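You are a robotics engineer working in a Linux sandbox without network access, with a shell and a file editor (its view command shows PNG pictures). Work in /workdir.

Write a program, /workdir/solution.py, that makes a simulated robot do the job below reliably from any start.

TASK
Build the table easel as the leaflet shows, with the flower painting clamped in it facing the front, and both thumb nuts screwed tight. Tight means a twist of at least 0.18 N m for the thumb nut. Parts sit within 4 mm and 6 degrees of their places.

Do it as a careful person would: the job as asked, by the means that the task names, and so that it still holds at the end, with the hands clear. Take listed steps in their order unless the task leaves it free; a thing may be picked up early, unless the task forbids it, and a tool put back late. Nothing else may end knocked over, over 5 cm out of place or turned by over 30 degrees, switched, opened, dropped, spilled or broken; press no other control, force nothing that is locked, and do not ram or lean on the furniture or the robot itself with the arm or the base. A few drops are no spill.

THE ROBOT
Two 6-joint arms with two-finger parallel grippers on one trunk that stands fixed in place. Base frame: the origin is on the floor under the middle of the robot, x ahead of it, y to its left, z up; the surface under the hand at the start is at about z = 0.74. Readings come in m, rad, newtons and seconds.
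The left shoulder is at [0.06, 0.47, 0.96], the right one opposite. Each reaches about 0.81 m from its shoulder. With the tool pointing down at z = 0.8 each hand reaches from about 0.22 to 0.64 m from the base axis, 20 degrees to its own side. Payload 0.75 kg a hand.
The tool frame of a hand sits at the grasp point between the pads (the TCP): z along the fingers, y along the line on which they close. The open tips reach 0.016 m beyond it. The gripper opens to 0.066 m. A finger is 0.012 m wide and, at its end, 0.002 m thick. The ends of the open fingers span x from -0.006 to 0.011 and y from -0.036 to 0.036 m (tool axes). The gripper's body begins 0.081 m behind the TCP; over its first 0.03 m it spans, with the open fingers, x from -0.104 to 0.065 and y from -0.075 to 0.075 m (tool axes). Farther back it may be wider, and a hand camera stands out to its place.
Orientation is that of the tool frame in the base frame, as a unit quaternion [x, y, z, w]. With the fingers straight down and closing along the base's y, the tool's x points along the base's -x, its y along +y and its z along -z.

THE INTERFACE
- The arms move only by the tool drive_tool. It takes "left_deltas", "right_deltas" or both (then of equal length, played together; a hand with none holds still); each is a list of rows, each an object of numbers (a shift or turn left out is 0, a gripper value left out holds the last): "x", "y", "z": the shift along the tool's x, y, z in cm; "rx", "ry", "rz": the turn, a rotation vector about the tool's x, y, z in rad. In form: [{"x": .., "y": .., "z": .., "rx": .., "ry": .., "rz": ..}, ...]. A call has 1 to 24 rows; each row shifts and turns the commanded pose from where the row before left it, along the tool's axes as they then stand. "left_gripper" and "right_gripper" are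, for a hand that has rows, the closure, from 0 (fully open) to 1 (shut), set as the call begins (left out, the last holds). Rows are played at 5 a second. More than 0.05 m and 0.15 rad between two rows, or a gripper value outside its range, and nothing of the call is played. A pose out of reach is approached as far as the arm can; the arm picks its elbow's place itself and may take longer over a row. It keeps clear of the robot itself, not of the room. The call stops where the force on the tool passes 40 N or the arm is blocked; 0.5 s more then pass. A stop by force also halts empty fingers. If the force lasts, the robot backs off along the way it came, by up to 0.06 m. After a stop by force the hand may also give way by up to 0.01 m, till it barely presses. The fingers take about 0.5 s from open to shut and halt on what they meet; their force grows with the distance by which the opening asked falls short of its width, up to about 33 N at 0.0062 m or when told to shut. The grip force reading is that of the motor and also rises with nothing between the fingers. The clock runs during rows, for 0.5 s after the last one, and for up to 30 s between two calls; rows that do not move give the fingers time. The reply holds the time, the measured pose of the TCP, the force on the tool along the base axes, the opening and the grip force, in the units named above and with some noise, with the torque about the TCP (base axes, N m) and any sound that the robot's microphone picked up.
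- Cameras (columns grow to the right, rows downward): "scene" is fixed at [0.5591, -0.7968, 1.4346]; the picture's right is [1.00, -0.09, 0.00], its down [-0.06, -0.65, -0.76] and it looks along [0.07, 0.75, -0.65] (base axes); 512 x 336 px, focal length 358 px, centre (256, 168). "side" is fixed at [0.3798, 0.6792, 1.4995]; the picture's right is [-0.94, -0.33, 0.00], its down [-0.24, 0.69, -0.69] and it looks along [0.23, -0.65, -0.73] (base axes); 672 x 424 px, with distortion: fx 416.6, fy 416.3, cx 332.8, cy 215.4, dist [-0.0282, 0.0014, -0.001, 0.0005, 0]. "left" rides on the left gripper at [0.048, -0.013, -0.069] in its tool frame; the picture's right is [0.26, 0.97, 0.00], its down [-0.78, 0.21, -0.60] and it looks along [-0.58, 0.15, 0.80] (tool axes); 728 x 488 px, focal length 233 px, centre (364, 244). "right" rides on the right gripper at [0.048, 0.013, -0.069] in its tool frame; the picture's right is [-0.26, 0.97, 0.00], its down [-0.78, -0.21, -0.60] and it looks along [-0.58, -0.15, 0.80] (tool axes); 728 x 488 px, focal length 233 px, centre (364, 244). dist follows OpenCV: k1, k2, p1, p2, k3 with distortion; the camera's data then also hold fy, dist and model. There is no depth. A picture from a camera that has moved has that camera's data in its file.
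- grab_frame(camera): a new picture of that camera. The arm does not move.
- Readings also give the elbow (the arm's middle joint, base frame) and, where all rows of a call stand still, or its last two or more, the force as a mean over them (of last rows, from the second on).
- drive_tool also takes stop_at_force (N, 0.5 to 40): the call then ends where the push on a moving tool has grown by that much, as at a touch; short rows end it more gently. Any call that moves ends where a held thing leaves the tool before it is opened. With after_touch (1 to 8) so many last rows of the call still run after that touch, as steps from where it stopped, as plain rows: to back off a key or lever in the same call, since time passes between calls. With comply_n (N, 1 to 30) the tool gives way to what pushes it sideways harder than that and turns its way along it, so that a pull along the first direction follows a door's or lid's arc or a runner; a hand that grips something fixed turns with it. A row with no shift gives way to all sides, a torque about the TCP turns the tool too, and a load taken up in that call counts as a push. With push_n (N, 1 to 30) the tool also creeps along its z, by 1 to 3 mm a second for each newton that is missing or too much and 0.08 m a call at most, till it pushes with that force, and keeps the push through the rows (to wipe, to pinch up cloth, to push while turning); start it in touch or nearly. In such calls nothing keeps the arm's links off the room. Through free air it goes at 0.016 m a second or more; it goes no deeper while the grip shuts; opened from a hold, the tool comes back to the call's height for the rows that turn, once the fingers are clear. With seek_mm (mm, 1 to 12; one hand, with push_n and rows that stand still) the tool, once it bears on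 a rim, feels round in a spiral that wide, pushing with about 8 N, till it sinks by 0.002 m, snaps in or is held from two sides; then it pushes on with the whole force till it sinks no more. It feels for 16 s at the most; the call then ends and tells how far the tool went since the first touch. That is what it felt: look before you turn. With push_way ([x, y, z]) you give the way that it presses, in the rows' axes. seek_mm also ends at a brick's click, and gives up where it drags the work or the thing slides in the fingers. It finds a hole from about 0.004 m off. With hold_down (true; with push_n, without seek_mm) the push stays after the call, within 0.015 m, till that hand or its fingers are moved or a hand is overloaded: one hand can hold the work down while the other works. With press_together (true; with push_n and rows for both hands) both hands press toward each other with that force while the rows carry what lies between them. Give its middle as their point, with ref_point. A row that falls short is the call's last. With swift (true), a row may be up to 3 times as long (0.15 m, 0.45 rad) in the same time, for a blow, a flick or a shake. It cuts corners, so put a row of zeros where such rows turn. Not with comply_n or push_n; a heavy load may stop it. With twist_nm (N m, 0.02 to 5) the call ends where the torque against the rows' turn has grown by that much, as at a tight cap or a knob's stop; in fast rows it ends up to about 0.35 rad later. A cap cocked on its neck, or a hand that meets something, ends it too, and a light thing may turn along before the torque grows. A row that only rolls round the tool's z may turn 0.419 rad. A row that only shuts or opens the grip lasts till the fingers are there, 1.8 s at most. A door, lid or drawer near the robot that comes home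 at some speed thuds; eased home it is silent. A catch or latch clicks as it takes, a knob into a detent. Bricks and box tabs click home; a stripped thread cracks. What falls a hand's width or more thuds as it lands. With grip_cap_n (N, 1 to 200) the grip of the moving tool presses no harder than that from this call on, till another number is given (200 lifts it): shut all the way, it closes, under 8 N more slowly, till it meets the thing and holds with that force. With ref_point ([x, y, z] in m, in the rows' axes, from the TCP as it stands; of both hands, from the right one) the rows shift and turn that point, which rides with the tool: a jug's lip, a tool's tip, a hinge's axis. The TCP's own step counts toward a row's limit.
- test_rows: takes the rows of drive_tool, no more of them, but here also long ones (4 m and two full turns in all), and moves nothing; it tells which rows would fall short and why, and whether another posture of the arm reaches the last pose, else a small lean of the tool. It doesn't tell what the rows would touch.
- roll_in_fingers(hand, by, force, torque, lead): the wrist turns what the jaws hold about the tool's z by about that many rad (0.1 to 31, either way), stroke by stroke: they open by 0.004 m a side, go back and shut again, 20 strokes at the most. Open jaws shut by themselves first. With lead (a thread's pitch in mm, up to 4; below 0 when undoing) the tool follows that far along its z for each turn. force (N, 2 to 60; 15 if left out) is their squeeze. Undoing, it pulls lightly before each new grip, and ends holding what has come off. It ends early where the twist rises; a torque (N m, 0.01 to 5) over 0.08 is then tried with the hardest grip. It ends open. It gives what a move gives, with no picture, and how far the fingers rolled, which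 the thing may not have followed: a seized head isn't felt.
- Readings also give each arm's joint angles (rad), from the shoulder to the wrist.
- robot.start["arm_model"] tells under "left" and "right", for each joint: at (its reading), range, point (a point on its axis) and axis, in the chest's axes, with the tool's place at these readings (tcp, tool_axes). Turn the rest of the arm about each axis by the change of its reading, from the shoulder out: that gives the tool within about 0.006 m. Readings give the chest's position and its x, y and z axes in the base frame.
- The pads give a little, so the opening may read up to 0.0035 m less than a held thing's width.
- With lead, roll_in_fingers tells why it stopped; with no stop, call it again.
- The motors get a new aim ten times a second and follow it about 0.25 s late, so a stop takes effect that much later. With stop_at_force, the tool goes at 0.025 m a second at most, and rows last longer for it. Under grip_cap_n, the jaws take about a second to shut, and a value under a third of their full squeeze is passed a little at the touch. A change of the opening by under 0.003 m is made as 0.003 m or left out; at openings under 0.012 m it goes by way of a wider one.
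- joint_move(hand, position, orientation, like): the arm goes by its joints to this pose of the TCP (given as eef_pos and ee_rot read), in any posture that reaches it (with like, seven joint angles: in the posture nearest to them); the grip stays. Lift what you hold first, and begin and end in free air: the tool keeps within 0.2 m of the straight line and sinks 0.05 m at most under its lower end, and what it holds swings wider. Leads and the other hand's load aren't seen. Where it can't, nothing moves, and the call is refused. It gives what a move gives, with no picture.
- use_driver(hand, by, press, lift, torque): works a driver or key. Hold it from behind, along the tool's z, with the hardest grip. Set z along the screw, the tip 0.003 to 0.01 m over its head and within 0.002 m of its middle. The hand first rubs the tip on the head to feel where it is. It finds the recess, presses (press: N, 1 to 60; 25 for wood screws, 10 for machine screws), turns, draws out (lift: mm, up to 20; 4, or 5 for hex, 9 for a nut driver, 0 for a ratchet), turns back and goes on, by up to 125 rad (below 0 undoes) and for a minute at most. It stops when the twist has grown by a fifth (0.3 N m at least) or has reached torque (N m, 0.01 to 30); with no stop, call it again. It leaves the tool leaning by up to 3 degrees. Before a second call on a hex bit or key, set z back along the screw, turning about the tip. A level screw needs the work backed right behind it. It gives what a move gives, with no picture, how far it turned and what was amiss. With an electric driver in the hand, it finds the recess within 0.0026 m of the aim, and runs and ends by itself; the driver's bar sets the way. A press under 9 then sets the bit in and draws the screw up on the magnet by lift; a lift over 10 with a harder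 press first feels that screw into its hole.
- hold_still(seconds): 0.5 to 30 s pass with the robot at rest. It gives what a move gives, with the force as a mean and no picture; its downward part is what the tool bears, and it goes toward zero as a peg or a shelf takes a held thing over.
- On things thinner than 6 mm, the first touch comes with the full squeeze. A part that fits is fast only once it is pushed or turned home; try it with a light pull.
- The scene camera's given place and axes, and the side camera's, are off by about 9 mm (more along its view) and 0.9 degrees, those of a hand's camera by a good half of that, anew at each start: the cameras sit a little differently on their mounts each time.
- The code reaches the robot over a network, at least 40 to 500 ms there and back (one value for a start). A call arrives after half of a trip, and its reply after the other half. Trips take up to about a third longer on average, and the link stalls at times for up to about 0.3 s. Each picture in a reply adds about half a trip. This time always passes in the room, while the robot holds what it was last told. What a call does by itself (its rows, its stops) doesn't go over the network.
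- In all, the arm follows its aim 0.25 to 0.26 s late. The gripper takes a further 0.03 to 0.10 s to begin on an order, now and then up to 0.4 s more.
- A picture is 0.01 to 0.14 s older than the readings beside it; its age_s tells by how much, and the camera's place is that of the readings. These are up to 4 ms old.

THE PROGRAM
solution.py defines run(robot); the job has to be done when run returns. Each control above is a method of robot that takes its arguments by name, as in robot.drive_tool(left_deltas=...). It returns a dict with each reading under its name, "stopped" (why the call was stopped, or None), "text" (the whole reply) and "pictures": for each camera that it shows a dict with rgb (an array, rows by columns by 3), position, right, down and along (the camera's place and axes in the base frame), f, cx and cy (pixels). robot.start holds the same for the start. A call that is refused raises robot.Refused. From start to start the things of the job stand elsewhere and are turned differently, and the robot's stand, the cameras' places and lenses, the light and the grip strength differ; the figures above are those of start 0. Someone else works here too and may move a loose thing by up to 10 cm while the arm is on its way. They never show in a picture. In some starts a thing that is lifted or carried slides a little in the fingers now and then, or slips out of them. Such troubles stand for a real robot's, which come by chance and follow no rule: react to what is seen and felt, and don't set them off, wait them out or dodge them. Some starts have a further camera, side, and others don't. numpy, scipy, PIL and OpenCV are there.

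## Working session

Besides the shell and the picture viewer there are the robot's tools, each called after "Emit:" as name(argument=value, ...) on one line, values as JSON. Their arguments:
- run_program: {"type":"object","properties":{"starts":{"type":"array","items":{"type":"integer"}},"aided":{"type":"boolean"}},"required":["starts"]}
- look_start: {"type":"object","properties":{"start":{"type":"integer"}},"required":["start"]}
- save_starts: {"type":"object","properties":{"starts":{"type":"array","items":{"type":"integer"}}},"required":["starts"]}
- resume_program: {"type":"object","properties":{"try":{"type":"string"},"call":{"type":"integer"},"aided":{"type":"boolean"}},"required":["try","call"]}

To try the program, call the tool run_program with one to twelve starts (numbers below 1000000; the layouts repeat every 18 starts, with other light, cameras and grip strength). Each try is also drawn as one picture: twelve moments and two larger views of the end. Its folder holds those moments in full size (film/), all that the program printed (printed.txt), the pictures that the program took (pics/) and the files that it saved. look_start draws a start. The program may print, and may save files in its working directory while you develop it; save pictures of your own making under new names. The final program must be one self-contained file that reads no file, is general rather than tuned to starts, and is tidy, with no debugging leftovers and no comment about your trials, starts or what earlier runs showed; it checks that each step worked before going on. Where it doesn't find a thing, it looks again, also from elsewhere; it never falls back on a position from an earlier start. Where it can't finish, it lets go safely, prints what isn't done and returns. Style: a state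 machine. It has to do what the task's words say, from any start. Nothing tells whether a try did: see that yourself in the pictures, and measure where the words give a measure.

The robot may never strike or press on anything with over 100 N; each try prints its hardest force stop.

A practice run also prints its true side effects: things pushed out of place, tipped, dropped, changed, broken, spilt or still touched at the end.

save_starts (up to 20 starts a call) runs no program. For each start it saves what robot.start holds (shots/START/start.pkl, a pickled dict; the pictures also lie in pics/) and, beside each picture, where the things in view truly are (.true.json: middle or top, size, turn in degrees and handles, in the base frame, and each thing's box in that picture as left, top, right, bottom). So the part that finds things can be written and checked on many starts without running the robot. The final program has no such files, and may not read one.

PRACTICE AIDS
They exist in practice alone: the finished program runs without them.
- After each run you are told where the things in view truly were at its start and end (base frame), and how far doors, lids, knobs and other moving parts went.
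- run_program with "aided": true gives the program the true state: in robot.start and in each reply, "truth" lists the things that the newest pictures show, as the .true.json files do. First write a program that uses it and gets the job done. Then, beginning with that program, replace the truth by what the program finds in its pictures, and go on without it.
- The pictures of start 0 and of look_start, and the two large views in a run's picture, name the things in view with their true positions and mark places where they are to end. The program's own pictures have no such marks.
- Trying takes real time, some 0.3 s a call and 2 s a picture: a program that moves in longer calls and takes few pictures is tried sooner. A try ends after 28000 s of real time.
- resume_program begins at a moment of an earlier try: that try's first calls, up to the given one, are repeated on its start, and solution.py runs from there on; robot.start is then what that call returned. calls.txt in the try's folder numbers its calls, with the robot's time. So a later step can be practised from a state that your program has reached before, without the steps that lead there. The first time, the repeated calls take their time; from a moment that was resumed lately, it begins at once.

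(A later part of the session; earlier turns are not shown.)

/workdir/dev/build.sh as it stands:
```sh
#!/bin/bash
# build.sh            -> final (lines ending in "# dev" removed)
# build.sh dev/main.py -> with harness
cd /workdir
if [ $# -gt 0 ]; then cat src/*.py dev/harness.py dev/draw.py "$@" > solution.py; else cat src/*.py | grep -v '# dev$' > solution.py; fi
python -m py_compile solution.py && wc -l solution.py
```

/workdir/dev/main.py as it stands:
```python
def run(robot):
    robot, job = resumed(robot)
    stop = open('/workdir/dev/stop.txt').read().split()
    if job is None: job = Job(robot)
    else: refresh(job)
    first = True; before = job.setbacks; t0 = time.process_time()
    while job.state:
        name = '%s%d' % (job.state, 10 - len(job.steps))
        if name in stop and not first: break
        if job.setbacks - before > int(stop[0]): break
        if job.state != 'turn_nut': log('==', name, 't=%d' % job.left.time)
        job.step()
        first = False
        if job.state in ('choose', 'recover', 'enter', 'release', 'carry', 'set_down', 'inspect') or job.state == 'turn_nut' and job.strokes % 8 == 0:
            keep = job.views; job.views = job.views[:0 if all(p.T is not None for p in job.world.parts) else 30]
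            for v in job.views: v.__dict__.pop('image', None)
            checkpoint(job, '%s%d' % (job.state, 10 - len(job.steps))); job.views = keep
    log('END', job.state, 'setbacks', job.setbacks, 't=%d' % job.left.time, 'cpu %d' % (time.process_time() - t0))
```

```bash
cd /workdir && cat src/f_parts.py src/d_vision.py
```

```text
# ---------------------------------------------------------------- the kit (mm; x to the back, y to the left, z up)

SPAN = 60  # from the easel's middle to each upright


def slotted(x, half_length, z, hole, middle=0):
    """A bar along y with a rectangular hole for each upright."""
    near, far = max(x[0], middle - hole[0]), middle + hole[0]
    inner, outer = SPAN - hole[1], SPAN + hole[1]
    sides = [box(part, (-half_length, half_length), z) for part in ((x[0], near), (far, x[1])) if part[0] < part[1]]
    return sides + [box((near, far), y, z) for y in ((-half_length, -outer), (-inner, inner), (outer, half_length))]


BASE = Shape([box((-75, 65), (-100, 100), (0, 21))] + slotted((-20, 20), 100, (21, 51), (7.15, 11.15)))
UPRIGHT = Shape([stack([(0, 5.2, 9.2), (3, 7, 11), (225.3, 7, 11), (232, 3.6, 7.5)]),
                 rod([(232, 2.8), (253.5, 2.8), (255, 1.6)], STEEL),
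                 rod([(-7.02, 2.9), (7.02, 2.9)], HOLE, (0, 67), axis=0)])
PIN = Shape([rod([(0, 1.5), (2.5, 2.6), (18, 2.6)], STEEL), rod([(18, 6.5), (32.4, 6.5), (34, 5.3)], RED)], 0.5 * MM)
LEDGE = Shape(slotted((-33, 18), 105, (0, 14), (7.45, 11.45)) + slotted((-6, 18), 105, (14, 26), (7.45, 11.45))
              + [box((-33, -24.5), (-105, 105), (14, 26))])
PAINTING = Shape([box((-7.5, 7.5), (-85, 85), (0, 120), WHITE)])
CLAMP = Shape(slotted((-33, 18), 83, (6, 18), (7.4, 11.4)) + slotted((-5.8, 18), 83, (0, 6), (7.4, 11.4))
              + [box((-33, -28.2), (-83, 83), (0, 6))])
RAIL = Shape([box((-11, 11), (-83, 83), (0, 14))]
             + [rod([(-0.02, 3.3), (14.02, 3.3)], HOLE, (0, s * SPAN)) for s in (-1, 1)])
NUT = Shape([rod([(0, 12.7), (1.5, 14.3), (14.3, 14.3), (17, 11.7)], KNOB, sides=32)], 0.5 * MM)
UPRIGHT_BOARD = Shape([box((-100, 100), (-140, 140), (0, 8), BOARD), box((-85, -45), (25, 135), (8, 28))]
                      + [box((-15, 95), (y - 5, y + 5), (8, 16)) for y in (-70, 90)])
RAIL_BOARD = Shape([box((-122, 122), (-115, 115), (0, 8), BOARD)]
                   + [box((x - 4, x + 4), (y - 8, y + 8), (8, 26)) for x in (92.5, 117.5) for y in (-60, 60)])
IN_HOLDER = pose(np.array([105, 0, 8]) * MM)  # the painting on the rail board

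FLAT, ON_FRONT, ON_SIDE, OVERTURNED = np.eye(4), turn(Y, np.pi / 2), turn(X, np.pi / 2), turn(Y, np.pi)


def spins(count):
    return [turn(Z, 2 * np.pi * k / count) for k in range(count)]


def grips(points, closing, width, middle=0, axis=1):
    """Places for the fingers; one is the poorer the farther it lies from the middle of the part's long axis."""
    return [(point, closing, width, abs(point[axis] - middle) / 60) for point in points]


class Fit:
    """How a part goes home, in mm.

    Short of home by way it is clear of everything, at mouth it must be within gate of its line, and once it is depth
    farther in it is guided. The hand's aim may lead it by push. It cannot be pushed farther than to seat,
    and may be let go once it is near that.
    """

    def __init__(self, way, mouth, depth, gate, push, seat=0, near=2.5):
        self.way, self.mouth, self.depth, self.gate, self.push = np.array([way, mouth, depth, gate, push]) * MM
        self.seat, self.near = seat * MM, near * MM


class Part(Body):
    """A thing of the job: what it looks like, how it can lie, where it can be held and which turns leave it alike.

    Once built it sits on a side of the easel, still out from home, and twisted by one of those turns.
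    A loose part may be sure (just seen from nearby), lodged (stuck on its way home) or lost (last is where it was).
    """

    def __init__(self, name, shape, material, rests, grips=(), alike=spins(1), fit=None):
        super().__init__(name, shape)
        self.material, self.rests, self.grips, self.alike = material, rests, grips, np.array(alike)
        self.leans = (0,) if len(alike) > 2 else (0, -4, 4, -8, 8, -12, 12, -16, 16)
        self.halves = 1 if shape in (RAIL, PAINTING) else 2
        self.fit, self.built, self.side, self.out, self.twist = fit, False, 0, 0.0, np.eye(4)
        self.play = (0.2, 0.2, 0.2, 0.3, 0.3, 0.5) if shape is UPRIGHT else (0.7, 0.7, 0.7, 1, 1, 0.7)
        self.sure, self.lodged, self.last, self.origin, self.hunches, self.seen = False, False, None, None, [], -np.inf

    def lose(self):
        self.last = self.last if self.T is None else self.middle()
        self.T, self.built, self.sure, self.lodged = None, False, False, False

    def radius(self):
        return norm(self.shape.high - self.shape.low) / 2


class World:
    def __init__(self):
        self.base = Part('base', BASE, WOOD, [FLAT], grips([(0, y, 38) for y in (-84, -35, 0, 35, 84)], X, 40))
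        self.boards = [Part('upright board', UPRIGHT_BOARD, BOARD, [FLAT]),
                       Part('rail board', RAIL_BOARD, BOARD, [FLAT])]
        holds = [hold for closing, width in ((Y, 22), (X, 14))
                 for hold in grips([(0, 0, z) for z in (110, 130, 150, 170)], closing, width, 120, 2)]
        self.uprights = [Part('upright', UPRIGHT, WOOD, [ON_FRONT, ON_SIDE], holds, spins(2), Fit(43.5, 43.5, 5, 1.6, 12))
                         for _ in range(2)]
        self.pins = [Part('stop pin', PIN, RED, [ON_FRONT, FLAT, OVERTURNED], grips([(0, 0, 27)], Y, 13), spins(36),
                          Fit(18, 18, 3, 1.2, 3, near=8)) for _ in range(2)]
        holds = grips([(-7.5, y, 14) for y in (-92, -84, 0, 84, 92)], X, 51)
        self.ledge = Part('ledge', LEDGE, WOOD, [FLAT], holds, fit=Fit(181.5, 158.5, 8, 2.5, 8))
        holds = grips([(0, y, 105) for y in (0, 25, -25, 38, -38, 80, -80)], X, 15)
        self.painting = Part('painting', PAINTING, WHITE, [FLAT], holds, fit=Fit(12, 12, 4, 2.0, 5))
        holds = grips([(-7.5, y, 11) for y in range(-75, 76, 15)], X, 51)
        self.clamp = Part('clamp', CLAMP, WOOD, [FLAT], holds, fit=Fit(53.5, 30.5, 8, 2.5, 8))
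        holds = grips([(0, y, 10) for y in range(-75, 76, 15)], X, 22)
        self.rail = Part('head rail', RAIL, WOOD, [FLAT], holds, spins(2), Fit(23, 23, 4, 1.3, 6))
        self.nuts = [Part('thumb nut', NUT, KNOB, [FLAT, OVERTURNED, ON_FRONT], grips([(0, 0, 11)], Y, 28.4), spins(36),
                          Fit(9, 9, 1, 1.2, 3, seat=6.2)) for _ in range(2)]
        self.parts = [self.base, self.painting, self.boards[0], self.ledge, self.clamp, *self.uprights, self.rail,
                      self.boards[1], *self.pins, *self.nuts]
        self.home = None  # the base's pose at the start

    def worktop(self):
        """Corners of the part of the table that the kit takes up."""
        return np.vstack([apply(self.home, BASE.corners)] + [b.corners() for b in self.boards if b.T is not None])

    def easel(self):
        return [self.base] + [p for p in self.parts if p.built]

    def rebuild(self):
        """Put the built parts where the base's pose says."""
        for part in sorted(self.easel()[1:], key=lambda p: p not in self.uprights):
            part.T = None if self.base.T is None else self.place(part, part.side, part.out) @ part.twist

    def easel_slacks(self, doubt, unsure=None):
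        """The easel may shift on the table, and each built part has a little play in its place."""
        base, easel = self.base, self.easel()
        flat = pose([*base.T[:2, 3], TABLE_Z], about(2, heading(base.T[:3, 0])))
        slacks = [Slack(easel, (2 * doubt, 2 * doubt, 1.5, 0.3, 0.3, doubt), anchor=flat)]
        for part in easel[1:]:
            play = (1.5, 1.5, 5, 2, 2, 2) if part is unsure else part.play
            home = self.place(part, part.side, part.out) @ part.twist
            slacks.append(Slack([part], play, part.T @ inv(part.twist), home))
        return slacks

    def known(self):
        return [p for p in self.parts if p.T is not None]

    def overlaps(self, part):
        """Whether the part's middle lies within another thing."""
        return any(p.shape.distance(apply(inv(p.T), [part.middle()]))[0] < -1 * MM
                   for p in self.known() if p is not part)

    def room(self, part, T):
        """The least distance from a part at pose T to the loose things."""
        return min((min(p.shape.distance(apply(inv(p.T) @ T, part.shape.hull)).min(),
                        part.shape.distance(apply(inv(T) @ p.T, p.shape.hull)).min())
                    for p in self.known() if p is not part and not p.built), default=1.0)

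    def floor(self, points, but):
        """The height of what lies under some points."""
        above = points.mean(0) + 10 * Z
        below = [p for p in self.known() if p is not but and p.T[2, 3] < TABLE_Z + 0.04]
        return max(TABLE_Z, above[2] - cast(below, above, unit(points - above))[0].min())

    def lay(self, part, xy, R):
        """Set a part's pose to rest, turned by R, with its middle over xy."""
        part.T = pose(R=R)
        part.T = shifted(part.T, np.r_[xy, 0] - part.middle())
        long = np.linalg.svd(part.shape.corners - part.shape.corners.mean(0))[2][0]
        line = part.middle() + np.linspace(-0.4, 0.4, 41)[:, None] * (R @ long) * np.ptp(part.shape.corners @ long)
        floor = TABLE_Z if part is self.base or part in self.boards else self.floor(line, part)
        part.T = shifted(part.T, Z * (floor - part.corners()[:, 2].min()))

    def between_uprights(self, height):
        """The frame midway between the uprights, so many mm above their feet."""
        a, b = sorted((apply(u.T, Z * height * MM) for u in self.uprights), key=lambda p: p @ self.base.T[:3, 1])
        y = unit(b - a)
        x = unit(np.cross(y, sum(u.T[:3, 2] for u in self.uprights)))
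        return pose((a + b) / 2, np.column_stack([x, y, np.cross(x, y)]))

    def upright_at(self, side):
        """The pose of the built upright on one side (1 left, -1 right), with its x to the back."""
        T = max((u.T for u in self.uprights if u.built), key=lambda T: side * T[:3, 3] @ self.base.T[:3, 1])
        return T @ turn(Z, np.pi * (T[:3, 0] @ self.base.T[:3, 0] < 0))

    def place(self, part, side, out=0.0):
        """A part's pose when it is still out (in m) short of home on its way in."""
        if part in self.uprights:
            return self.base.T @ pose(np.array([0, side * SPAN, 7.5]) * MM + Z * out)
        if part in self.pins:
            return self.upright_at(side) @ pose(np.array([11, 0, 67]) * MM - X * out, about(1, -np.pi / 2))
        if part in self.nuts:
            return self.upright_at(side) @ pose(Z * (246 * MM + out))
        if part is self.painting:
            high = out / MM  # it comes from the front, and its foot slides down the uprights into the channel
            back = 1.6 * ramp(high, 3, 9) - 2 * max(high - 19, 0) - 15.5
            return self.between_uprights(87.5 + high) @ pose(X * back * MM, about(1, -2.5 * DEG * ramp(high, 0, 8)))
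        return self.between_uprights({self.ledge: 73.5, self.clamp: 201.5, self.rail: 232}[part] + out / MM)


# ---------------------------------------------------------------- pictures

TABLE_Z = 0.74
MIX = np.array([[1 / 3, 1 / 3, 1 / 3], [0.9, 0, -0.9], [0.6, -1.2, 0.6]], np.float32)
UNITS = np.array([MM] * 3 + [DEG] * 3)


def camera_pose(picture):
    axes = np.column_stack([picture['right'], picture['down'], picture['along']])
    return pose(picture['position'], Rotation.from_matrix(axes).as_matrix())


class View:
    """A picture with its camera's pose T (x right, y down, z along) and what rides in front of that camera."""

    def __init__(self, picture, T, gain):
        self.rgb, self.T, self.gain = picture['rgb'], T, gain
        self.f, self.centre = picture['f'], np.array([picture['cx'] - 0.5, picture['cy'] - 0.5])
        self.size = np.array(self.rgb.shape[1::-1])
        self.riders, self.others = [], []

    def colours(self):
        return self.rgb.astype(np.float32) * self.gain.astype(np.float32)

    @cached_property
    def image(self):
        return cv2.transform(self.colours(), MIX)

    def grippers(self):
        return [Body(b.name, b.shape, self.T @ b.T) for b in self.riders] + self.others

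    def project(self, points):
        c = apply(inv(self.T), points)
        return c[..., :2] / np.maximum(c[..., 2:], 1e-4) * self.f + self.centre, c[..., 2]

    def rays(self, pixels):
        return unit(np.c_[(pixels - self.centre) / self.f, np.ones(len(pixels))]) @ self.T[:3, :3].T

    def inside(self, pixels, margin=3):
        return np.all((pixels > margin) & (pixels < self.size - 1 - margin), axis=-1)


def sample(image, pixels):
    p = pixels.astype(np.float32)
    return cv2.remap(image, p[..., 0], p[..., 1], cv2.INTER_LINEAR, borderMode=cv2.BORDER_REPLICATE)


def cast(bodies, origin, rays):
    """Cast rays at bodies and the table: distance, expected colour, material, number of the body."""
    down = rays[:, 2] < -1e-3
    far = np.where(down, (TABLE_Z - 4 * MM - origin[2]) / np.where(down, rays[:, 2], -1), np.inf)
    material, up = np.where(far < 0.6, TABLE, UNKNOWN), np.ones(len(rays))
    which = np.full(len(rays), -1)
    for number, body in enumerate(bodies):
        t, n, m = body.shape.cast(apply(inv(body.T), origin), rays @ body.T[:3, :3])
        hit = t < far
        far[hit], material[hit], up[hit], which[hit] = t[hit], m[hit], n[hit] @ body.T[2, :3], number
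    shade = np.interp(up, [-1, 0, 1], [0.35, 0.6, 1.0])
    return far, (COLOURS[material] * shade[:, None]) @ MIX.T, material, which


class Outline:
    """Points on the edges of one body that should show in a view, with the change of colour across them."""

    def __init__(self, view, body, world, spacing=3.0, most=200, clear=1.6):
        shape, eye, bodies = body.shape, view.T[:3, 3], world + view.grippers()
        places = apply(body.T, shape.points)
        pixel, depth = view.project(places)
        along = view.project(apply(body.T, shape.points + shape.steps))[0] - pixel
        facing = np.einsum('nij,nj->ni', shape.normals, apply(inv(body.T), eye) - shape.points) > 0
        keep = (depth > 0.02) & view.inside(pixel) & np.where(shape.smooth, facing.sum(1) == 1, facing.any(1))
        run = np.cumsum(np.linalg.norm(along, axis=1) * keep)
        i = np.flatnonzero(keep & (np.diff(np.floor(run / max(spacing, run[-1] / (4 * most))), prepend=0) > 0))
        i = i[cast(bodies, eye, view.rays(pixel[i]))[0] > np.linalg.norm(places[i] - eye, axis=1) - 0.7 * MM]
        normal = unit(along[i]) @ np.array([[0, 1], [-1, 0]])
        beside = pixel[i] + np.array([-clear, -0.15, 0.15, clear])[:, None, None] * normal
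        _, colour, material, _ = cast(bodies, eye, view.rays(beside.reshape(-1, 2)))
        colour, material = colour.reshape(4, -1, 3), material.reshape(4, -1)
        change = colour[2] - colour[1]
        stray = np.linalg.norm(colour[0] - colour[1], axis=1) + np.linalg.norm(colour[3] - colour[2], axis=1)
        size = np.linalg.norm(change, axis=1)
        vague = np.isin(material[1:3], (TABLE, UNKNOWN, STEEL)).any(0) & np.isin(material[1:3], (WOOD, RED)).any(0)
        change[vague, 0] *= 0.3
        good = np.flatnonzero((size > 22) & (stray < 0.7 * size))
        good = good[np.unique(np.linspace(0, len(good) - 1, min(most, len(good))).astype(int))]
        self.view, self.body, self.points = view, body, shape.points[i[good]]
        self.normal, self.change = normal[good], change[good]

    def __len__(self):
        return len(self.points)

    def match(self, reach):
        """Look up to reach pixels across each edge for it; sets target and strength."""
        pixel = self.view.project(apply(self.body.T, self.points))[0]
        offsets = np.arange(-np.ceil(reach) - 2, np.ceil(reach) + 2.1, 0.5)
        along = self.normal @ np.array([[0, 1], [-1, 0]])
        line = pixel[:, None] + offsets[:, None] * self.normal[:, None]
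        profile = sum(sample(self.view.image, line + k * along[:, None]) for k in (-1, 0, 1)) / 3
        slope = (profile[:, 4:] - profile[:, :-4] + profile[:, 3:-1] - profile[:, 1:-3]) / 1.5
        offsets = offsets[2:-2]
        size = np.linalg.norm(self.change, axis=1)
        response = np.einsum('nkc,nc->nk', slope, self.change / size[:, None])
        peak = (response[:, 1:-1] >= response[:, :-2]) & (response[:, 1:-1] > response[:, 2:])
        fair = response[:, 1:-1] > 0.45 * np.linalg.norm(slope[:, 1:-1], axis=2)
        worth = np.minimum(response[:, 1:-1], 0.7 * size[:, None]) * np.exp(-0.7 * (offsets[1:-1] / reach) ** 2)
        worth = worth * (peak & fair)
        k, rows = worth.argmax(1) + 1, np.arange(len(pixel))
        a, b, c = (response[rows, k + d] for d in (-1, 0, 1))
        offset = offsets[k] + 0.25 * np.clip((a - c) / np.minimum(a - 2 * b + c, -1e-6), -1, 1)
        self.target = pixel + offset[:, None] * self.normal
        self.strength = np.clip(b / 25, 0.3, 1) * ((worth.max(1) > 0) & (b > np.maximum(6, 0.1 * size)))

    def misfit(self):
        """Distances from the targets in pixels, the points, and the distances' slopes by the points' places."""
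        places = apply(self.body.T, self.points)
        c = apply(inv(self.view.T), places)
        z = np.maximum(c[:, 2:], 1e-3)
        r = np.sum((c[:, :2] / z * self.view.f + self.view.centre - self.target) * self.normal, axis=1)
        g = np.c_[self.normal, -np.sum(self.normal * c[:, :2], axis=1) / z[:, 0]] * self.view.f / z
        return r, places, g @ self.view.T[:3, :3].T


class Slack:
    """Bodies or views that may move as one, by about sigma (mm, degrees) along and about the axes of a frame.

    The anchor is where the first of them is expected; without one, that is where it stands.
    """

    def __init__(self, members, sigma, frame=None, anchor=None):
        self.members, self.sigma = members, np.repeat(sigma, 6 // len(sigma)) * UNITS
        frame = members[0].T if frame is None else frame
        self.frame = frame if anchor is None else anchor @ inv(members[0].T) @ frame
        self.x = gap(inv(self.frame) @ frame, np.eye(4))

    def now(self):
        return self.frame @ pose(self.x[:3], rot(self.x[3:]))

    def move(self, x):
        before, self.x = inv(self.now()), x
        step = self.now() @ before
        for member in self.members:
            member.T = tidy(step @ member.T)

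    def slopes(self, places, gradients):
        axes = self.frame[:3, :3]
        return np.c_[gradients @ axes, np.cross(places - apply(self.frame, self.x[:3]), gradients) @ axes]


def fit(views, bodies, slacks, world, reaches=(7, 5, 3, 2)):
    """Use the slack till the bodies' edges lie on the pictures' edges. Gives each body's (share found, points)."""
    prior = np.concatenate([s.sigma for s in slacks]) ** -2.0
    for reach in reaches:
        outlines = [o for o in (Outline(v, b, world) for v in views for b in bodies) if len(o) > 2]
        for o in outlines:
            o.match(reach)
        for _ in range(4):
            x = np.concatenate([s.x for s in slacks])
            H, g = np.diag(prior), prior * x
            for o in outlines:
                r, places, gradients = o.misfit()
                sides = [(o.body in s.members) - (o.view in s.members) for s in slacks]
                J = np.hstack([side * s.slopes(places, gradients) if side else np.zeros((len(r), 6))
                               for side, s in zip(sides, slacks)])
                weighted = J.T * (o.strength / (1 + (r / (0.25 * reach)) ** 2))
                H, g = H + weighted @ J, g + weighted @ r
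            for s, new in zip(slacks, (x - np.linalg.solve(H, g)).reshape(-1, 6)):
                s.move(new)
    spread = np.linalg.inv(H)
    for k, s in enumerate(slacks):
        s.spread = spread[6 * k:6 * k + 6, 6 * k:6 * k + 6]
    hits = {b: np.concatenate([[]] + [(np.abs(o.misfit()[0]) < 1) & (o.strength > 0) for o in outlines if o.body is b])
            for b in bodies}
    return {b: (h.sum() / (len(h) + 3), len(h)) for b, h in hits.items()}


def hunt(views, slack, world, blurs=(4.0, 2.5, 1.5), tries=1500):
    """A wide random search within the slack for the place where the edges show best."""
    dice, spread = np.random.default_rng(0), 1.0
    for blur in blurs:
        outlines = [o for o in (Outline(v, b, world, 5.0, 50) for v in views for b in slack.members) if len(o) > 2]
        xs = slack.x + dice.normal(size=(tries, 6)) * slack.sigma * spread * np.linspace(0, 1.3, tries)[:, None] ** 0.4
        turns, score = Rotation.from_rotvec(xs[:, 3:]).as_matrix(), np.zeros(tries)
        for o in outlines:
            local = apply(inv(slack.now()) @ o.body.T, o.points)
            pixels = o.view.project(apply(slack.frame, local @ turns.transpose(0, 2, 1) + xs[:, None, :3]))[0]
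            image, step = cv2.GaussianBlur(o.view.image, (0, 0), blur), o.normal * blur
            response = np.sum((sample(image, pixels + step) - sample(image, pixels - step)) * o.change, axis=2)
            score += np.clip(response / (0.45 * np.sum(o.change ** 2, axis=1)), -0.3, 1).sum(1)
        count = sum(map(len, outlines))
        slack.move(xs[np.argmax(score / (count + 1) - 0.004 * np.sum((xs / slack.sigma) ** 2, axis=1))])
        spread *= 0.4
    return score.max() / (count + 5)
```

```bash
cd /workdir && cat src/m_job.py src/l_fasten.py
```

```text
# ---------------------------------------------------------------- states: the job as a whole

class Job(Fastening):
    """The state machine. A state that meets trouble is followed by recover, and too much of it by give_up."""

    def __init__(self, robot):
        super().__init__(robot)
        world = self.world
        self.steps = [(world.uprights, 1), (world.uprights, -1), (world.pins, 1), (world.pins, -1), ([world.ledge], 0),
                      ([world.painting], 0), ([world.clamp], 0), ([world.rail], 0), (world.nuts, 1), (world.nuts, -1)]
        self.state, self.failed, self.arm, self.part, self.side = 'survey', None, self.left, None, 0
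        self.troubles, self.setbacks, self.lost, self.draws, self.pokes = 0, 0, 0, 0, 0
        self.views, self.sought, self.tight = [], [], []
        self.engaged = self.second = self.stopover = False

    def step(self):
        try:
            self.state = getattr(self, self.state)()
        except Exception as trouble:
            print(f'{self.state}: {trouble}')
            log('TROUBLE', trouble if isinstance(trouble, Trouble) else traceback.format_exc())  # dev
            self.failed, self.troubles, self.setbacks = self.state, self.troubles + 1, self.setbacks + 1
            self.state = 'recover' if self.troubles < 9 and self.setbacks < 30 else 'give_up'

    def survey(self):
        world, views = self.world, self.calibrate()
        for arm in self.arms:
            side = np.sign(arm.chain.shoulder[1])
            spot = square(world.base.T[:3, 3] + [-0.04, 0.28 * side, 0], 0.13)
            for toward in ([-0.35, 0.45 * side, 1], [-0.35, -0.35 * side, 1], [-0.7, 0, 1]):
                views.append(self.look(arm, spot, 0.3, toward, 0.2, floor=TABLE_Z + 0.17))
            self.park(arm)
        world.home, self.views = world.base.T, [view for view in views if view]
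        self.account(self.views, 0.04)
        log('found', ' '.join('%s%d' % (p.name[:2], 100 * p.worth if p.T is not None else 0) for p in world.parts))  # dev
        return 'choose'

    def seek(self):
        """Look for what is missing where the cameras have looked least, farther and farther off."""
        world, self.lost = self.world, self.lost + 1
        part = next(p for p in world.parts if p.T is None)
        if self.lost > 20:
            print(f'The {part.name} is nowhere to be found.')
            return 'give_up'
        margin = 0.04 if self.lost < 4 and part.last is None else 0.14
        if part.last is not None and self.lost < 5:
            area = around(part.last, 0.02 + 0.03 * self.lost)
        else:
            area = around(world.worktop(), margin if world.boards[0].T is not None else 0.3)
        twins = [p.middle() for p in world.known() if p.name == part.name and not p.built]
        likely = [part.last] * (part.last is not None) + twins + [world.home[:3, 3]]
        spots = [p for p in part.hunches if all(norm((p - done)[:2]) > 0.04 for done in self.sought)]
        table = (AREA[..., 0] > world.home[0, 3] - 0.18) & (AREA[..., 0] < 0.7)
        spot = spots[0] if spots and self.lost % 3 else blind_spot(self.views, area & table, likely[0])
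        self.sought.append(spot)
        arm, tall = self.nearest(spot), world.painting.T is None
        self.park(arm.other)
        views = self.look_down(arm, spot, 0.07, 0.27 if tall else 0.2, 2, 0.16 if tall else 0.1)
        for other in world.known():
            loose = other not in world.easel() + world.boards and not other.lodged
            if loose and self.failed and sum(shown(view, other, world) > 0.8 for view in views) > 1:
                if judge(other, views, world, (3, 3, 2, 2, 2, 2)) < 0.35:
                    other.lose()
        self.views = views + self.views[:24]
        self.account(self.views, margin)
        log('seek', part.name, spot / MM, ' '.join('%s%d' % (p.name[:2], 100 * p.worth if p.T is not None else 0) for p in world.parts if not p.built))  # dev
        snap('seek', views, world)  # dev
        return 'choose'

    def stand(self):
        """Where the base is to stand: nearer and turned toward the right arm, as far as the other things allow."""
        world, centre = self.world, pose((BASE.low + BASE.high) / 2)
        home, options = world.home @ centre, []
        wanted = np.clip(([0.52, 0.02, 0] - home[:3, 3]) * [1, 0.4, 0], [-0.038, -0.022, 0], [0, 0.022, 0])
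        for x, y, angle in np.mgrid[-40:1:5, -36:37:4, 22:-1:-2].reshape(3, -1).T:
            if np.hypot(x, y) <= 40:
                shift = np.array([x, y, 0]) * MM
                options.append((norm((shift - wanted) * [1, 0.5, 0]) / (8 * MM) + (22 - angle) / 4,
                                nudged(home, np.r_[shift, 0, 0, angle * DEG]) @ inv(centre)))
        room = min(6 * MM, world.room(world.base, world.base.T))
        for _, goal in sorted(options, key=lambda o: o[0]):
            if all(world.room(world.base, nudged(world.base.T, gap(goal, world.base.T) * k)) >= room for k in (1, 0.6, 0.3)):
                return goal
        return world.home

    def base_astray(self, limits=(45 * MM, 27 * DEG)):
        centre = pose((BASE.low + BASE.high) / 2)
        d = gap(self.world.base.T @ centre, self.world.home @ centre)
        return norm(d[:2]) > limits[0] or abs(d[5]) > limits[1]

    def best_drag(self, goal):
        """The cost, arm and grasp with which the base is best slid to a goal."""
        base, options, best = self.world.base, [], (np.inf, None, None)
        path, holds = [nudged(base.T, gap(goal, base.T) * k) for k in np.linspace(0, 1, 5)], grasps(base, base.leans)
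        for arm in self.arms:
            tools, costs = ways_to(arm, base, path, [g.T for g in holds], False)
            for k, grasp in enumerate(holds):
                fault = abs(grasp.T[2, 2] + 0.7) + abs(grasp.lean) / 6 + 0.3 * self.troubles * self.dice.random()
                options.append((fault + costs[k, 0], fault, arm, grasp, tools[k], costs[k]))
        for bound, fault, arm, grasp, tools, costs in sorted(options, key=lambda o: o[0]):
            if bound < best[0]:
                best = min(best, (fault + roomiest(arm, base, grasp, tools, costs, True)[0], arm, grasp), key=lambda b: b[0])
        return best

    def draw_base(self):
        """Slide the base a little way over the table, so that both arms reach all of the easel."""
        world, base, stand, options = self.world, self.world.base, self.stand(), []
        for share in (1, 0.5, 0):
            goal = nudged(base.T, gap(stand, base.T) * [1, 1, 1, 1, 1, share])
            cost, arm, grasp = self.best_drag(goal)
            options.append((cost + 6 * (1 - share), goal, arm, grasp))
        cost, goal, arm, self.grasp = min(options, key=lambda o: o[0])
        if cost == np.inf:
            raise Trouble('no hand can take hold of the base')
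        log('drag', arm.side, mm(self.grasp.T), mm(inv(world.home) @ goal))  # dev
        self.arm, self.part = arm, base
        self.park(arm.other)
        self.reach(arm, base, self.grasp, 1)
        self.shut(arm, base, self.grasp)
        lead = np.zeros(6)
        for stage in range(7):
            d = gap(goal, base.T) * [1, 1, 0, 0, 0, 1]
            if norm(d[:2]) < 3 * MM and abs(d[5]) < 1.5 * DEG:
                break
            lead[:2] += 0.5 * d[:2] * (stage > 0) * min(1, 8 * MM / norm(d[:2]))
            arm.slide(nudged(base.T, np.repeat([0.8, 0.6], 3) * d + lead) @ inv(arm.grip), 4 * MM, False, base.T[:3, 3])
            log('dragged', mm(inv(world.home) @ base.T))  # dev
        arm.follow([arm.q], False)
        world.rebuild()
        self.let_go(arm, base, 20 * MM)
        self.find_easel(arm)
        d = gap(stand, base.T)
        self.draws += 1 if self.draws or norm(d[:2]) < 8 * MM and abs(d[5]) < 4 * DEG else 0.5
        self.park(arm)
        return 'choose'

    def choose(self):
        """Decide what comes next."""
        world = self.world
        if any(p.T is None for p in world.parts):
            return 'seek'
        if self.draws < 1 or self.draws < 5 and self.base_astray():
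            return 'draw_base'
        loose = [nut for nut in world.nuts if nut.built and nut not in self.tight]
        due = self.pins_due(0.5) if self.part in world.pins or self.pins_due() else []
        if due or loose:
            self.part = (due + loose)[0]
            return 'see_pin' if due else 'grip_nut'
        if not self.steps:
            return 'inspect'
        parts, self.side = self.steps[0]
        parts = [p for p in parts if p.lodged] or [p for p in parts if not p.built]
        cost, best, self.part = min(((*self.direct_plan(p), p) for p in parts), key=lambda p: p[0])
        self.arm = best[0] if best else self.nearest(self.part.middle())
        if not self.part.sure:
            return 'spot'
        other = self.stopover_plan(self.part) if cost > 4.5 and not self.part.lodged else (np.inf, None)
        self.stopover = other[0] + 3 < cost
        if min(cost, other[0]) == np.inf:
            self.part.sure = False
            raise Trouble(f'no arm can bring the {self.part.name} to its place')
        self.arm, self.grasp, pick, _ = other[1] if self.stopover else best
        self.part.T = self.part.T @ self.part.alike[pick]
        log('plan', self.part.name, self.arm.side, cost, other[0], self.grasp.lean, apply(self.grasp.T, PADS) / MM, (self.part.T @ self.grasp.T)[:3, :3].T.ravel())  # dev
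        return 'take'

    def inspect(self):
        """A last look at the whole easel, with the pins freshly pressed."""
        if self.pins_due(0.3):
            self.part = self.pins_due(0.3)[0]
            return 'see_pin'
        views = self.face(self.world.painting)
        for part in [p for p in self.world.easel()[1:] if p not in self.world.pins]:
            match, error = self.locate(part, views)
            if match > 0.45 and np.any(np.abs(error) > [4, 4, 4, 6, 6, 6]):
                print(f'The {part.name} is not quite in its place.')
        snap('inspect', views, self.world)  # dev
        for arm in self.arms[::-1]:
            self.park(arm)
        if self.base_astray() and self.draws < 5:
            return 'draw_base'
        print('The easel is built and both thumb nuts are tight.')
        return None

    def recover(self):
        """Get the hand free, and learn what the trouble has changed."""
        world, arm, part, held = self.world, self.arm, self.part, self.arm.held
        for each in self.arms:
            each.claim = []
        if world.home is None:
            return 'survey'
        if held and held is not world.base and arm.opening >= 0.6 * arm.span:
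            if self.engaged and self.failed == 'recover':
                return 'release'
            if self.engaged:
                self.withdraw()
            if self.failed in ('align', 'enter', 'insert') and self.troubles % 2:
                self.park(arm)
                self.note_easel(arm.other)
                return 'carry'
            return 'set_down'
        self.views, self.sought, self.lost = [], [], 0
        if held or arm.clearance(arm.q, other=False)[0] < 15 * MM:
            self.let_go(arm, part, 12 * MM if held or arm.opening > 5 * MM or not part.built else 0)
        if self.engaged:
            return 'check'
        if held and held is not world.base:
            held.lose()
        if self.failed not in ('spot', 'take', 'seek', 'choose'):
            self.park(arm.other)
            self.note_easel(arm)
        return 'choose'

    def give_up(self):
        """Put down what is held, clear the hands and say what is left."""
        def unload():
            if self.arm.held and self.arm.held is not self.world.base and not self.engaged:
                self.set_down()

        for action in (unload, lambda: self.let_go(self.arm, self.part), lambda: self.park(self.arm),
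                       lambda: self.park(self.arm.other)):
            try:
                action()
            except Exception as trouble:
                print(f'give_up: {trouble}')
        left = [f'place the {parts[0].name}' for parts, _ in self.steps] + ['tighten a thumb nut'] * (2 - len(self.tight))
        print('Not done:', ', '.join(left or ['the last check']))
        return None


def run(robot):
    job = Job(robot)
    while job.state:
        job.step()


# ---------------------------------------------------------------- states: nuts and pins

TWIST = 0.3  # N m at which a stroke stops; a nut is tight from 0.18 on
PITCH = 1 * MM
PIN_REST = 300  # seconds after which the pins, which creep out under the ledge, are looked at again


class Fastening(Placing):
    def best_stroke(self, nut):
        holds = [g.T for g in grasps(nut) if g.T[1, 1] > 0 and -0.8 < g.T[2, 2] < -0.3]
        strokes = [(sweep(arm, nut, hold), arm) for arm in self.arms for hold in holds]
        stroke, arm = max(strokes, key=lambda s: min(len(s[0]), 19) - 4 * abs(s[0][0][2, 2] + 0.65)
                          + 2 * self.troubles * self.dice.random())
        spare = max(len(stroke) - 17, 0) // 2
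        return stroke[spare:len(stroke) - spare], arm

    def grip_nut(self):
        """Bring an open hand round the nut, at the start of its longest stroke."""
        nut = self.part
        nut.twist = np.eye(4)
        self.world.rebuild()
        self.stroke, self.arm = self.best_stroke(nut)
        arm, tools = self.arm, nut.T @ self.stroke
        log('stroke', arm.side, len(tools), np.arccos(-tools[0, 2, 2]) / DEG)  # dev
        out = way_out(arm, tools[0], 42 * MM, [nut])[0]
        if len(tools) < 3 or out is None:
            raise Trouble('no hand can turn the thumb nut')
        self.park(arm.other)
        arm.set_jaws(42 * MM)
        arm.travel(arm.chain.solve(shifted(tools[0], out))[0])
        arm.claim = list(arm.chain.solve(tools[::2])[0])
        self.second = self.second_eye(arm, nut.T[:3, 3] - 2 * MM * Z, 0.3 * Z)
        arm.claim = []
        for share in (0.4, 0.0):
            self.see_nut()
            arm.slide(shifted(nut.T @ self.stroke[0], out * share), 6 * MM)
        self.strokes = self.stops = 0
        return 'turn_nut'

    def see_nut(self):
        nut, views = self.part, self.both_views()
        match, error = self.locate(nut, views)
        snap('nut', views, self.world, 3, at=nut.middle(), half=110)  # dev
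        if match < 0.25:
            raise Trouble('the thumb nut does not show on its stud')
        nut.out = float(np.clip(error[2] * MM, 0, nut.fit.mouth))

    def turn_nut(self):
        """One stroke: shut, turn clockwise, open and go back. The nut is tight when it is down and stops two strokes."""
        arm, nut = self.arm, self.part
        frame = pose(nut.T[:3, 3], self.world.place(nut, nut.side)[:3, :3])
        arm.settle(frame @ self.stroke[0], (1.0, 2), frame, 3)
        before, fine = arm.T, nut.out < 1.5 * MM
        angles = np.arange(1, (len(self.stroke) - 1) * (1 + fine) + 1) * NOTCH / (1 + fine)
        tools = np.array([frame @ pose(-Z * MM) @ turn(Z, -angle) @ self.stroke[0] for angle in angles])
        arm.asked = 0
        stopped = not arm.follow(arm.chain.solve(tools)[0], False, ease=False, wait=3, twist_nm=TWIST)
        turned, span, torque = -gap(arm.T, before)[3:] @ frame[:3, 2], arm.opening, arm.torque[2]
        twisted = stopped and 'torque' in arm.halt
        arm.asked = 42 * MM
        back = [frame @ turn(Z, -angle) @ self.stroke[0] for angle in np.linspace(turned, 0, int(turned / NOTCH) + 2)]
        arm.follow(arm.chain.solve(np.array(back[1:]))[0], wait=3)
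        nut.out = max(nut.out - PITCH * turned / (2 * np.pi), 0)
        self.strokes, self.stops = self.strokes + 1, (self.stops + 1) * twisted
        log('turn', self.strokes, turned / DEG, span / MM, torque, nut.out / MM, twisted, round(arm.time))  # dev
        if abs(span - 27 * MM) > 4 * MM or stopped and not twisted:
            raise Trouble(f'a stroke on the thumb nut failed: {arm.halt or "the fingers missed it"}')
        if twisted or self.strokes % 3 == 1:
            self.see_nut()
        if self.stops > 1 and nut.out < 2 * MM:
            self.tight.append(nut)
            self.troubles, nut.out = 0, 0.0
        elif self.stops > 3 or self.strokes * angles[-1] > 20 * np.pi:
            raise Trouble(f'the thumb nut does not come down; it is {nut.out / MM:.1f} mm high')
        elif not self.pins_due(1.3):
            return 'turn_nut'
        self.let_go(arm, nut)
        self.park(arm.other)
        self.park(arm)
        return 'choose'

    def pins_due(self, patience=1.0):
        return [pin for pin in self.world.pins if pin.built and self.left.time - pin.seen > PIN_REST * patience]

    def side_view(self, pin):
        """A view of a pin from the front and one side, under the ledge."""
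        frame = self.world.upright_at(pin.side)
        points = apply(frame, np.array([(-x, 0, 64) for x in (9, 15, 21, 27)]) * MM)
        own, other = self.arms[::pin.side * (-1) ** self.troubles]
        for self.arm, distance in ((own, 0.13), (own, 0.17), (other, 0.15), (own, 0.23), (other, 0.23)):
            toward = frame[:3, :3] @ [-0.8, 1 if self.arm is self.left else -1, 0.1]
            self.park(self.arm.other)
            view = self.look(self.arm, points, distance, toward, 2 * distance + 0.05 * self.troubles, but=[pin],
                             floor=TABLE_Z + 0.05)
            if view:
                return view
        raise Trouble('no camera gets a view of the stop pin')

    def see_pin(self):
        """See how far a pin stands out."""
        pin, world, view = self.part, self.world, self.side_view(self.part)
        arm = self.arm
        if not self.sight_easel(view):
            raise Trouble('the easel is not where it was')
        match, pin.out = standing_out(pin, view, world)
        log('pin', pin.side, arm.side, match, pin.out / MM, (apply(inv(world.upright_at(pin.side)), view.T[:3, 3]) - [0, 0, 0.067]) * 100, self.true_out(pin))  # dev
        snap('pin', [view], world, 4, at=pin.middle(), half=70)  # dev
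        if match < 0.6:
            raise Trouble('the stop pin does not show in its hole')
        if pin.out > (1.2 + 0.5 * self.pokes) * MM:
            if self.pokes < 5:
                return 'press_pin'
            print(f'A stop pin still stands {pin.out / MM:.0f} mm out.')
        pin.seen, self.pokes, self.troubles = arm.time, 0, 0
        self.park(arm)
        return 'choose'

    def best_poke(self, pin):
        frame, (poses, faults), best = self.world.upright_at(pin.side), pokes(), (np.inf, None, None)
        tools = np.stack([frame @ pose(-X * out * MM) @ poses for out in (0, 8, 16, 26)], axis=1)
        for arm in self.arms:
            askew = 1 - unit((frame[:3, 3] - arm.chain.shoulder) * [1, 1, 0]) @ frame[:3, 0]
            chance = 0.5 * (self.troubles + self.pokes) * (self.dice.random(len(poses)) + self.dice.random())
            costs = awkwardness(arm, tools) + faults + 3 * askew + chance
            for k in np.argsort(costs):
                if costs[k] < best[0]:
                    room = arm.clearance(arm.chain.solve(tools[k])[0], 0, [pin], False, False, 9 * MM).min()
                    best = min(best, (costs[k] + cramp(room + 1 * MM), arm, poses[k]), key=lambda b: b[0])
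        return best

    def press_pin(self):
        """Press a pin home with the tips of the shut fingers, stirring a little so that it does not jam."""
        pin, world = self.part, self.world
        cost, arm, poke = self.best_poke(pin)
        log('poke', pin.side, arm and arm.side, cost, poke is not None and poke[:3, :3].T.ravel())  # dev
        if cost == np.inf:
            raise Trouble('no finger can reach the stop pin')
        self.arm, self.pokes, clear = arm, self.pokes + 1, max(pin.out / MM + 6, 12)

        def tool(out, y=0.0, z=0.0):
            return world.upright_at(pin.side) @ pose(np.array([-out, y, z]) * MM) @ poke

        def tip():
            return (apply(inv(world.upright_at(pin.side)) @ arm.T @ inv(poke), HEAD) - HEAD) / MM

        self.park(arm.other)
        self.park(arm)
        arm.set_jaws(0)
        arm.travel(arm.chain.solve(tool(26))[0])
        for out in (26, clear + 2):
            arm.settle(tool(out), (2, 2))
            self.watch(arm, [arm.view()])
        for out in np.linspace(clear - 2, pin.out / MM - 1.5, 5):
            arm.follow([arm.chain.solve(tool(out))[0]], out > pin.out / MM + 2, ease=False)
            log('  poke', out, tip())  # dev
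        push = 0.0
        for k in range(10):
            before = tip()
            if before[0] > 2 or abs(before[1]) > 5:
                break
            push = min(push + 1.5, 7)
            q = arm.chain.solve(tool(-before[0] - 1.5 - push / 3, 0, before[2] / 2 + 1 + (-1) ** k))[0]
            arm.follow([arm.bearing(q, push * world.upright_at(pin.side)[:3, 0])], False, ease=False)
            log('  stir', push, tip())  # dev
            push -= 1.5 * (tip()[0] - before[0] > 1) + 1.5 * (tip()[1] * np.sign(arm.chain.shoulder[1]) > 2)
        arm.slide(tool(26), 6 * MM)
        self.park(arm)
        return 'see_pin'

    def true_out(self, pin):  # dev
        T = self.robot.truth  # dev
        T = (T['things'] if isinstance(T, dict) else T) or []  # dev
        b = [x for x in T if x['name'] == 'easel base']  # dev
        D = [(np.array(x['centre']) - b[0]['centre']) @ about(2, (b[0]['yaw'] + 90) * DEG) / MM for x in T if b and x['name'] == 'stop pin']  # dev
        return [round(float(-d[0] - 1), 1) for d in D if d[1] * pin.side > 0], b and (b[0]['centre'][:2], b[0]['yaw'])  # dev
```

```bash
cd /workdir && dev/build.sh && grep -n "log(\|snap(\|traceback\|worth" solution.py | head -20; head -30 solution.py
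```

```text
2390 solution.py
354:        worth = np.minimum(response[:, 1:-1], 0.7 * size[:, None]) * np.exp(-0.7 * (offsets[1:-1] / reach) ** 2)
355:        worth = worth * (peak & fair)
356:        k, rows = worth.argmax(1) + 1, np.arange(len(pixel))
360:        self.strength = np.clip(b / 25, 0.3, 1) * ((worth.max(1) > 0) & (b > np.maximum(6, 0.1 * size)))
1158:    for worth, odd, part.T in results[:2] if results[0][0] < 0.88 else ():
1161:    part.hunches = [T[:3, 3] for worth, _, T in results if worth > 0.25]
from copy import copy
from functools import cached_property
from itertools import islice

import cv2
import numpy as np
from scipy.optimize import least_squares
from scipy.spatial import ConvexHull
from scipy.spatial.distance import cdist
from scipy.spatial.transform import Rotation

MM = 1e-3
DEG = np.pi / 180
X, Y, Z = np.eye(3)


# ---------------------------------------------------------------- geometry

def unit(v):
    v = np.asarray(v, float)
    return v / np.maximum(np.linalg.norm(v, axis=-1, keepdims=True), 1e-12)


def norm(v):
    return float(np.linalg.norm(v))


def rot(w):
    return cv2.Rodrigues(np.asarray(w, float))[0]
```

Emit:
run_program(starts=[1])

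```text
start 1: the program ran to its end; ended at 2466 s after 1190 calls; force stops 0; side effects: none; picture: runs/046_start1/film.png
truly, at the start (base frame, m): easel upright middle [0.556, -0.3, 0.763], turned -176.0 degrees; stop pin middle [0.501, -0.166, 0.765], turned -100.0 degrees; easel upright middle [0.619, -0.296, 0.763], turned -176.0 degrees; stop pin middle [0.458, -0.159, 0.757], turned 137.0 degrees; easel ledge middle [0.47, 0.279, 0.761], turned -88.0 degrees; flower painting middle [0.666, 0.285, 0.808], turned -88.0 degrees; canvas clamp middle [0.551, 0.281, 0.757], turned -88.0 degrees; head rail middle [0.617, 0.283, 0.755], turned -88.0 degrees; thumb nut middle [0.494, -0.31, 0.756], turned -108.0 degrees; thumb nut middle [0.498, -0.427, 0.756], turned 2.0 degrees; upright board middle [0.548, -0.3, 0.754], turned -86.0 degrees; easel base middle [0.594, -0.005, 0.765], turned -90.0 degrees; violet bottle cap middle [0.731, -0.134, 0.746], turned -21.0 degrees
truly, at the end (base frame, m): easel upright middle [0.544, 0.064, 0.876], turned -66.0 degrees; stop pin middle [0.539, 0.062, 0.815], turned -70.0 degrees; easel upright middle [0.592, -0.046, 0.876], turned -67.0 degrees; easel ledge middle [0.561, 0.006, 0.834], turned -67.0 degrees; flower painting middle [0.552, 0.0, 0.894], turned -66.0 degrees; canvas clamp middle [0.56, 0.006, 0.958], turned -67.0 degrees; head rail middle [0.567, 0.009, 0.987], turned -67.0 degrees; thumb nut middle [0.59, -0.046, 1.002], turned 171.0 degrees; thumb nut middle [0.543, 0.063, 1.002], turned -83.0 degrees; upright board middle [0.548, -0.3, 0.754], turned -86.0 degrees; rail board middle [0.56, 0.282, 0.754], turned -88.0 degrees
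carry: the stop pin has left the fingers
The easel is built and both thumb nuts are tight.
```

View /workdir/runs/046_start1/film.png

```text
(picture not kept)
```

```bash
cd /workdir && cp solution.py dev/final_v2.py; cat dev/harness.py dev/main.py dev/last.sh dev/u6.py
```

```text
# ================================================================ DEV HARNESS (not part of the final program)
import pickle, time, os, sys, traceback, io
np.set_printoptions(precision=1, suppress=True, linewidth=170)
_LOG = open('log.txt', 'a') if not globals().get('OFFLINE') else sys.stdout
_ROBOT = [None]
def log(*a):
    r = _ROBOT[0]
    a = [round(float(x), 2) if isinstance(x, (float, np.floating)) else x for x in a]
    print('[%d]' % (r.count if r else 0), *a, file=_LOG, flush=True)
def mm(T): return np.r_[T[:3, 3] * 1000, rotvec(T[:3, :3]) / DEG].round(1)
class Spy:
    def __init__(s, robot, count=0):
        s.robot, s.start, s.Refused, s.count, s.last = robot, robot.start, robot.Refused, count, robot.start
        s.out = open('replies.pkl', 'wb') if not globals().get('OFFLINE') else None
        s.store('start', {}, robot.start); _ROBOT[0] = s; s.truth = robot.start.get('truth')
    def store(s, name, kw, r):
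        s.key = _key(r)
        if s.out is None: return
        r = dict(r)
        if r.get('pictures'):
            r['pictures'] = {c: dict(p, rgb=cv2.imencode('.png', p['rgb'], [cv2.IMWRITE_PNG_COMPRESSION, 1])[1]) for c, p in r['pictures'].items()}
        pickle.dump((s.count, name, kw, r), s.out); s.out.flush()
    def __getattr__(s, name):
        f = getattr(s.robot, name)
        def call(**kw):
            r = f(**kw); s.count += 1; s.store(name, kw, r)
            if 'truth' in r: s.truth = r['truth']
            if 'time_s' in r: s.last = r
            if r.get('stopped') or any('out of reach' in k for k in r): log('STOP', name, r.get('stopped') or [k for k in r if 'out of reach' in k])
            if any('sound' in k or 'hear' in k or 'microphone' in k for k in r): log('SOUND', {k: v for k, v in r.items() if 'sound' in k or 'hear' in k or 'microphone' in k})
            return r
        return call
_SHAPES = {k: v for k, v in list(globals().items()) if isinstance(v, Shape)}
class _P(pickle.Pickler):
    def persistent_id(s, o):
        if isinstance(o, Spy): return ('robot',)
        if isinstance(o, Shape):
            for k, v in _SHAPES.items():
                if v is o: return ('shape', k)
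            for k, v in FINGERS.items():
                if v is o: return ('finger', k)
        if isinstance(o, type) and globals().get(o.__name__) is o and o.__module__ == Body.__module__: return ('class', o.__name__)
class _U(pickle.Unpickler):
    def persistent_load(s, k):
        return _ROBOT[0] if k[0] == 'robot' else FINGERS[k[1]] if k[0] == 'finger' else globals()[k[1]]
def _key(r):
    return 'left_eef_pos' in r and '_'.join('%d' % round(1e4 * v) for v in [r['time_s'] / 1000, *r['left_eef_pos'], *r['right_eef_pos']])
def checkpoint(obj, name):
    if globals().get('OFFLINE'): return
    if not _ROBOT[0].key: _ROBOT[0].hold_still(seconds=0.5)
    with open('cp_%04d_%s@%s.pkl' % (_ROBOT[0].count, name, _ROBOT[0].key), 'wb') as f: _P(f).dump(obj)
def resumed(robot):
    """(spy, state or None)"""
    import glob
    if robot.start.get('time_s') == 0: return Spy(robot), None
    vec = lambda k: np.array(k.split('_'), float) * [3, 1, 1, 1, 1, 1, 1]
    found = glob.glob('/workdir/runs/*/cp_*@*.pkl')
    d = {f: round(norm(vec(f.split('@')[1][:-4]) - vec(_key(robot.start)))) for f in found}
    f = min(found, key=lambda f: (d[f], os.path.dirname(f), os.path.getmtime(f)))
    assert d[f] < 40, ('no checkpoint for this moment', f, d[f])
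    spy = Spy(robot, int(os.path.basename(f)[3:7])); log('resumed', f, d[f])
    return spy, restore(f)
def snap(name, views, world, scale=1, cols=2, at=None, half=100, **kw):
    ims = []
    for v in views:
        crop = None
        if at is not None:
            c = np.clip(v.project(at[:3])[0], half, v.size - half); crop = (c[0] - half, c[1] - half, c[0] + half, c[1] + half)
        ims.append(draw(v, world.known(), scale, crop=crop, **kw))
    if not ims: return
    h = min(i.shape[0] for i in ims)
    cv2.imwrite('%04d_%s.jpg' % (_ROBOT[0].count, name), np.hstack([i[:h] for i in ims]))
def restore(path):
    with open(path, 'rb') as f: return _U(f).load()
_view = Arm.view
def _numbered(s):
    v = _view(s); v.n = _ROBOT[0].count; return v
Arm.view = _numbered
def refresh(E):
    """new static part data into a restored world"""
    fresh = World(); names = [p.name for p in fresh.parts]; E.world.parts.sort(key=lambda p: names.index(p.name))
    for k, v in fresh.__dict__.items(): E.world.__dict__.setdefault(k, v)
    for p, n in zip(E.world.parts, fresh.parts):
        for k, v in n.__dict__.items():
            if k in ('grips', 'alike', 'rests', 'shape', 'material', 'fit', 'play', 'halves', 'leans') or k not in p.__dict__: setattr(p, k, v)
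    for a in E.arms:
        out, sight = (unit([1, -k * np.sign(a.chain.shoulder[1]), 0]) for k in (0.25, 1.6))
        a.rest = a.chain.solve(pose(a.chain.shoulder + 0.33 * out + 0.08 * Z, np.column_stack([-sight, np.cross(sight, -Z), -Z])))[0]
        c = Chain(_START0['arm_model'][a.side], np.zeros(3)); a.chain.low, a.chain.high = c.low, c.high
_START0 = pickle.load(open('/workdir/shots/0/start.pkl', 'rb'))

_refresh = refresh
def refresh(E):
    _refresh(E)
    if isinstance(E, Job):
        for k, v in dict(pokes=0, sought=[]).items(): E.__dict__.setdefault(k, v)
def run(robot):
    robot, job = resumed(robot)
    stop = open('/workdir/dev/stop.txt').read().split()
    if job is None: job = Job(robot)
    else: refresh(job)
    first = True; before = job.setbacks; t0 = time.process_time()
    while job.state:
        name = '%s%d' % (job.state, 10 - len(job.steps))
        if name in stop and not first: break
        if job.setbacks - before > int(stop[0]): break
        if job.state != 'turn_nut': log('==', name, 't=%d' % job.left.time)
        job.step()
        first = False
        if job.state in ('choose', 'recover', 'enter', 'release', 'carry', 'set_down', 'inspect') or job.state == 'turn_nut' and job.strokes % 8 == 0:
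            keep = job.views; job.views = job.views[:0 if all(p.T is not None for p in job.world.parts) else 30]
            for v in job.views: v.__dict__.pop('image', None)
            checkpoint(job, '%s%d' % (job.state, 10 - len(job.steps))); job.views = keep
    log('END', job.state, 'setbacks', job.setbacks, 't=%d' % job.left.time, 'cpu %d' % (time.process_time() - t0))
cd /workdir; d=$(ls -d runs/${1}* | tail -1); echo $d; grep -v "${2:-XXXX}" $d/log.txt | cut -c1-190 | sed 's/  */ /g'; ls $d | cut -d@ -f1 | grep cp_ | tr '\n' ' '
exec(open('/workdir/dev/off.py').read())
R=replies(sys.argv[1]); name=sys.argv[2].replace('_',' ')
for n in range(int(sys.argv[3]),int(sys.argv[4])):
    T=R[n][2].get('truth'); T=(T['things'] if isinstance(T,dict) else T) or []
    if R[n][0]!='grab_frame': continue
    b=[x for x in T if x['name']=='easel base']
    for x in T:
        if name in x['name']: print(n,x['centre'],x['yaw'],x['tilt'],b and ((np.array(x['centre'])-b[0]['centre'])@about(2,(b[0]['yaw']+90)*DEG)/MM,b[0]['yaw']))
```

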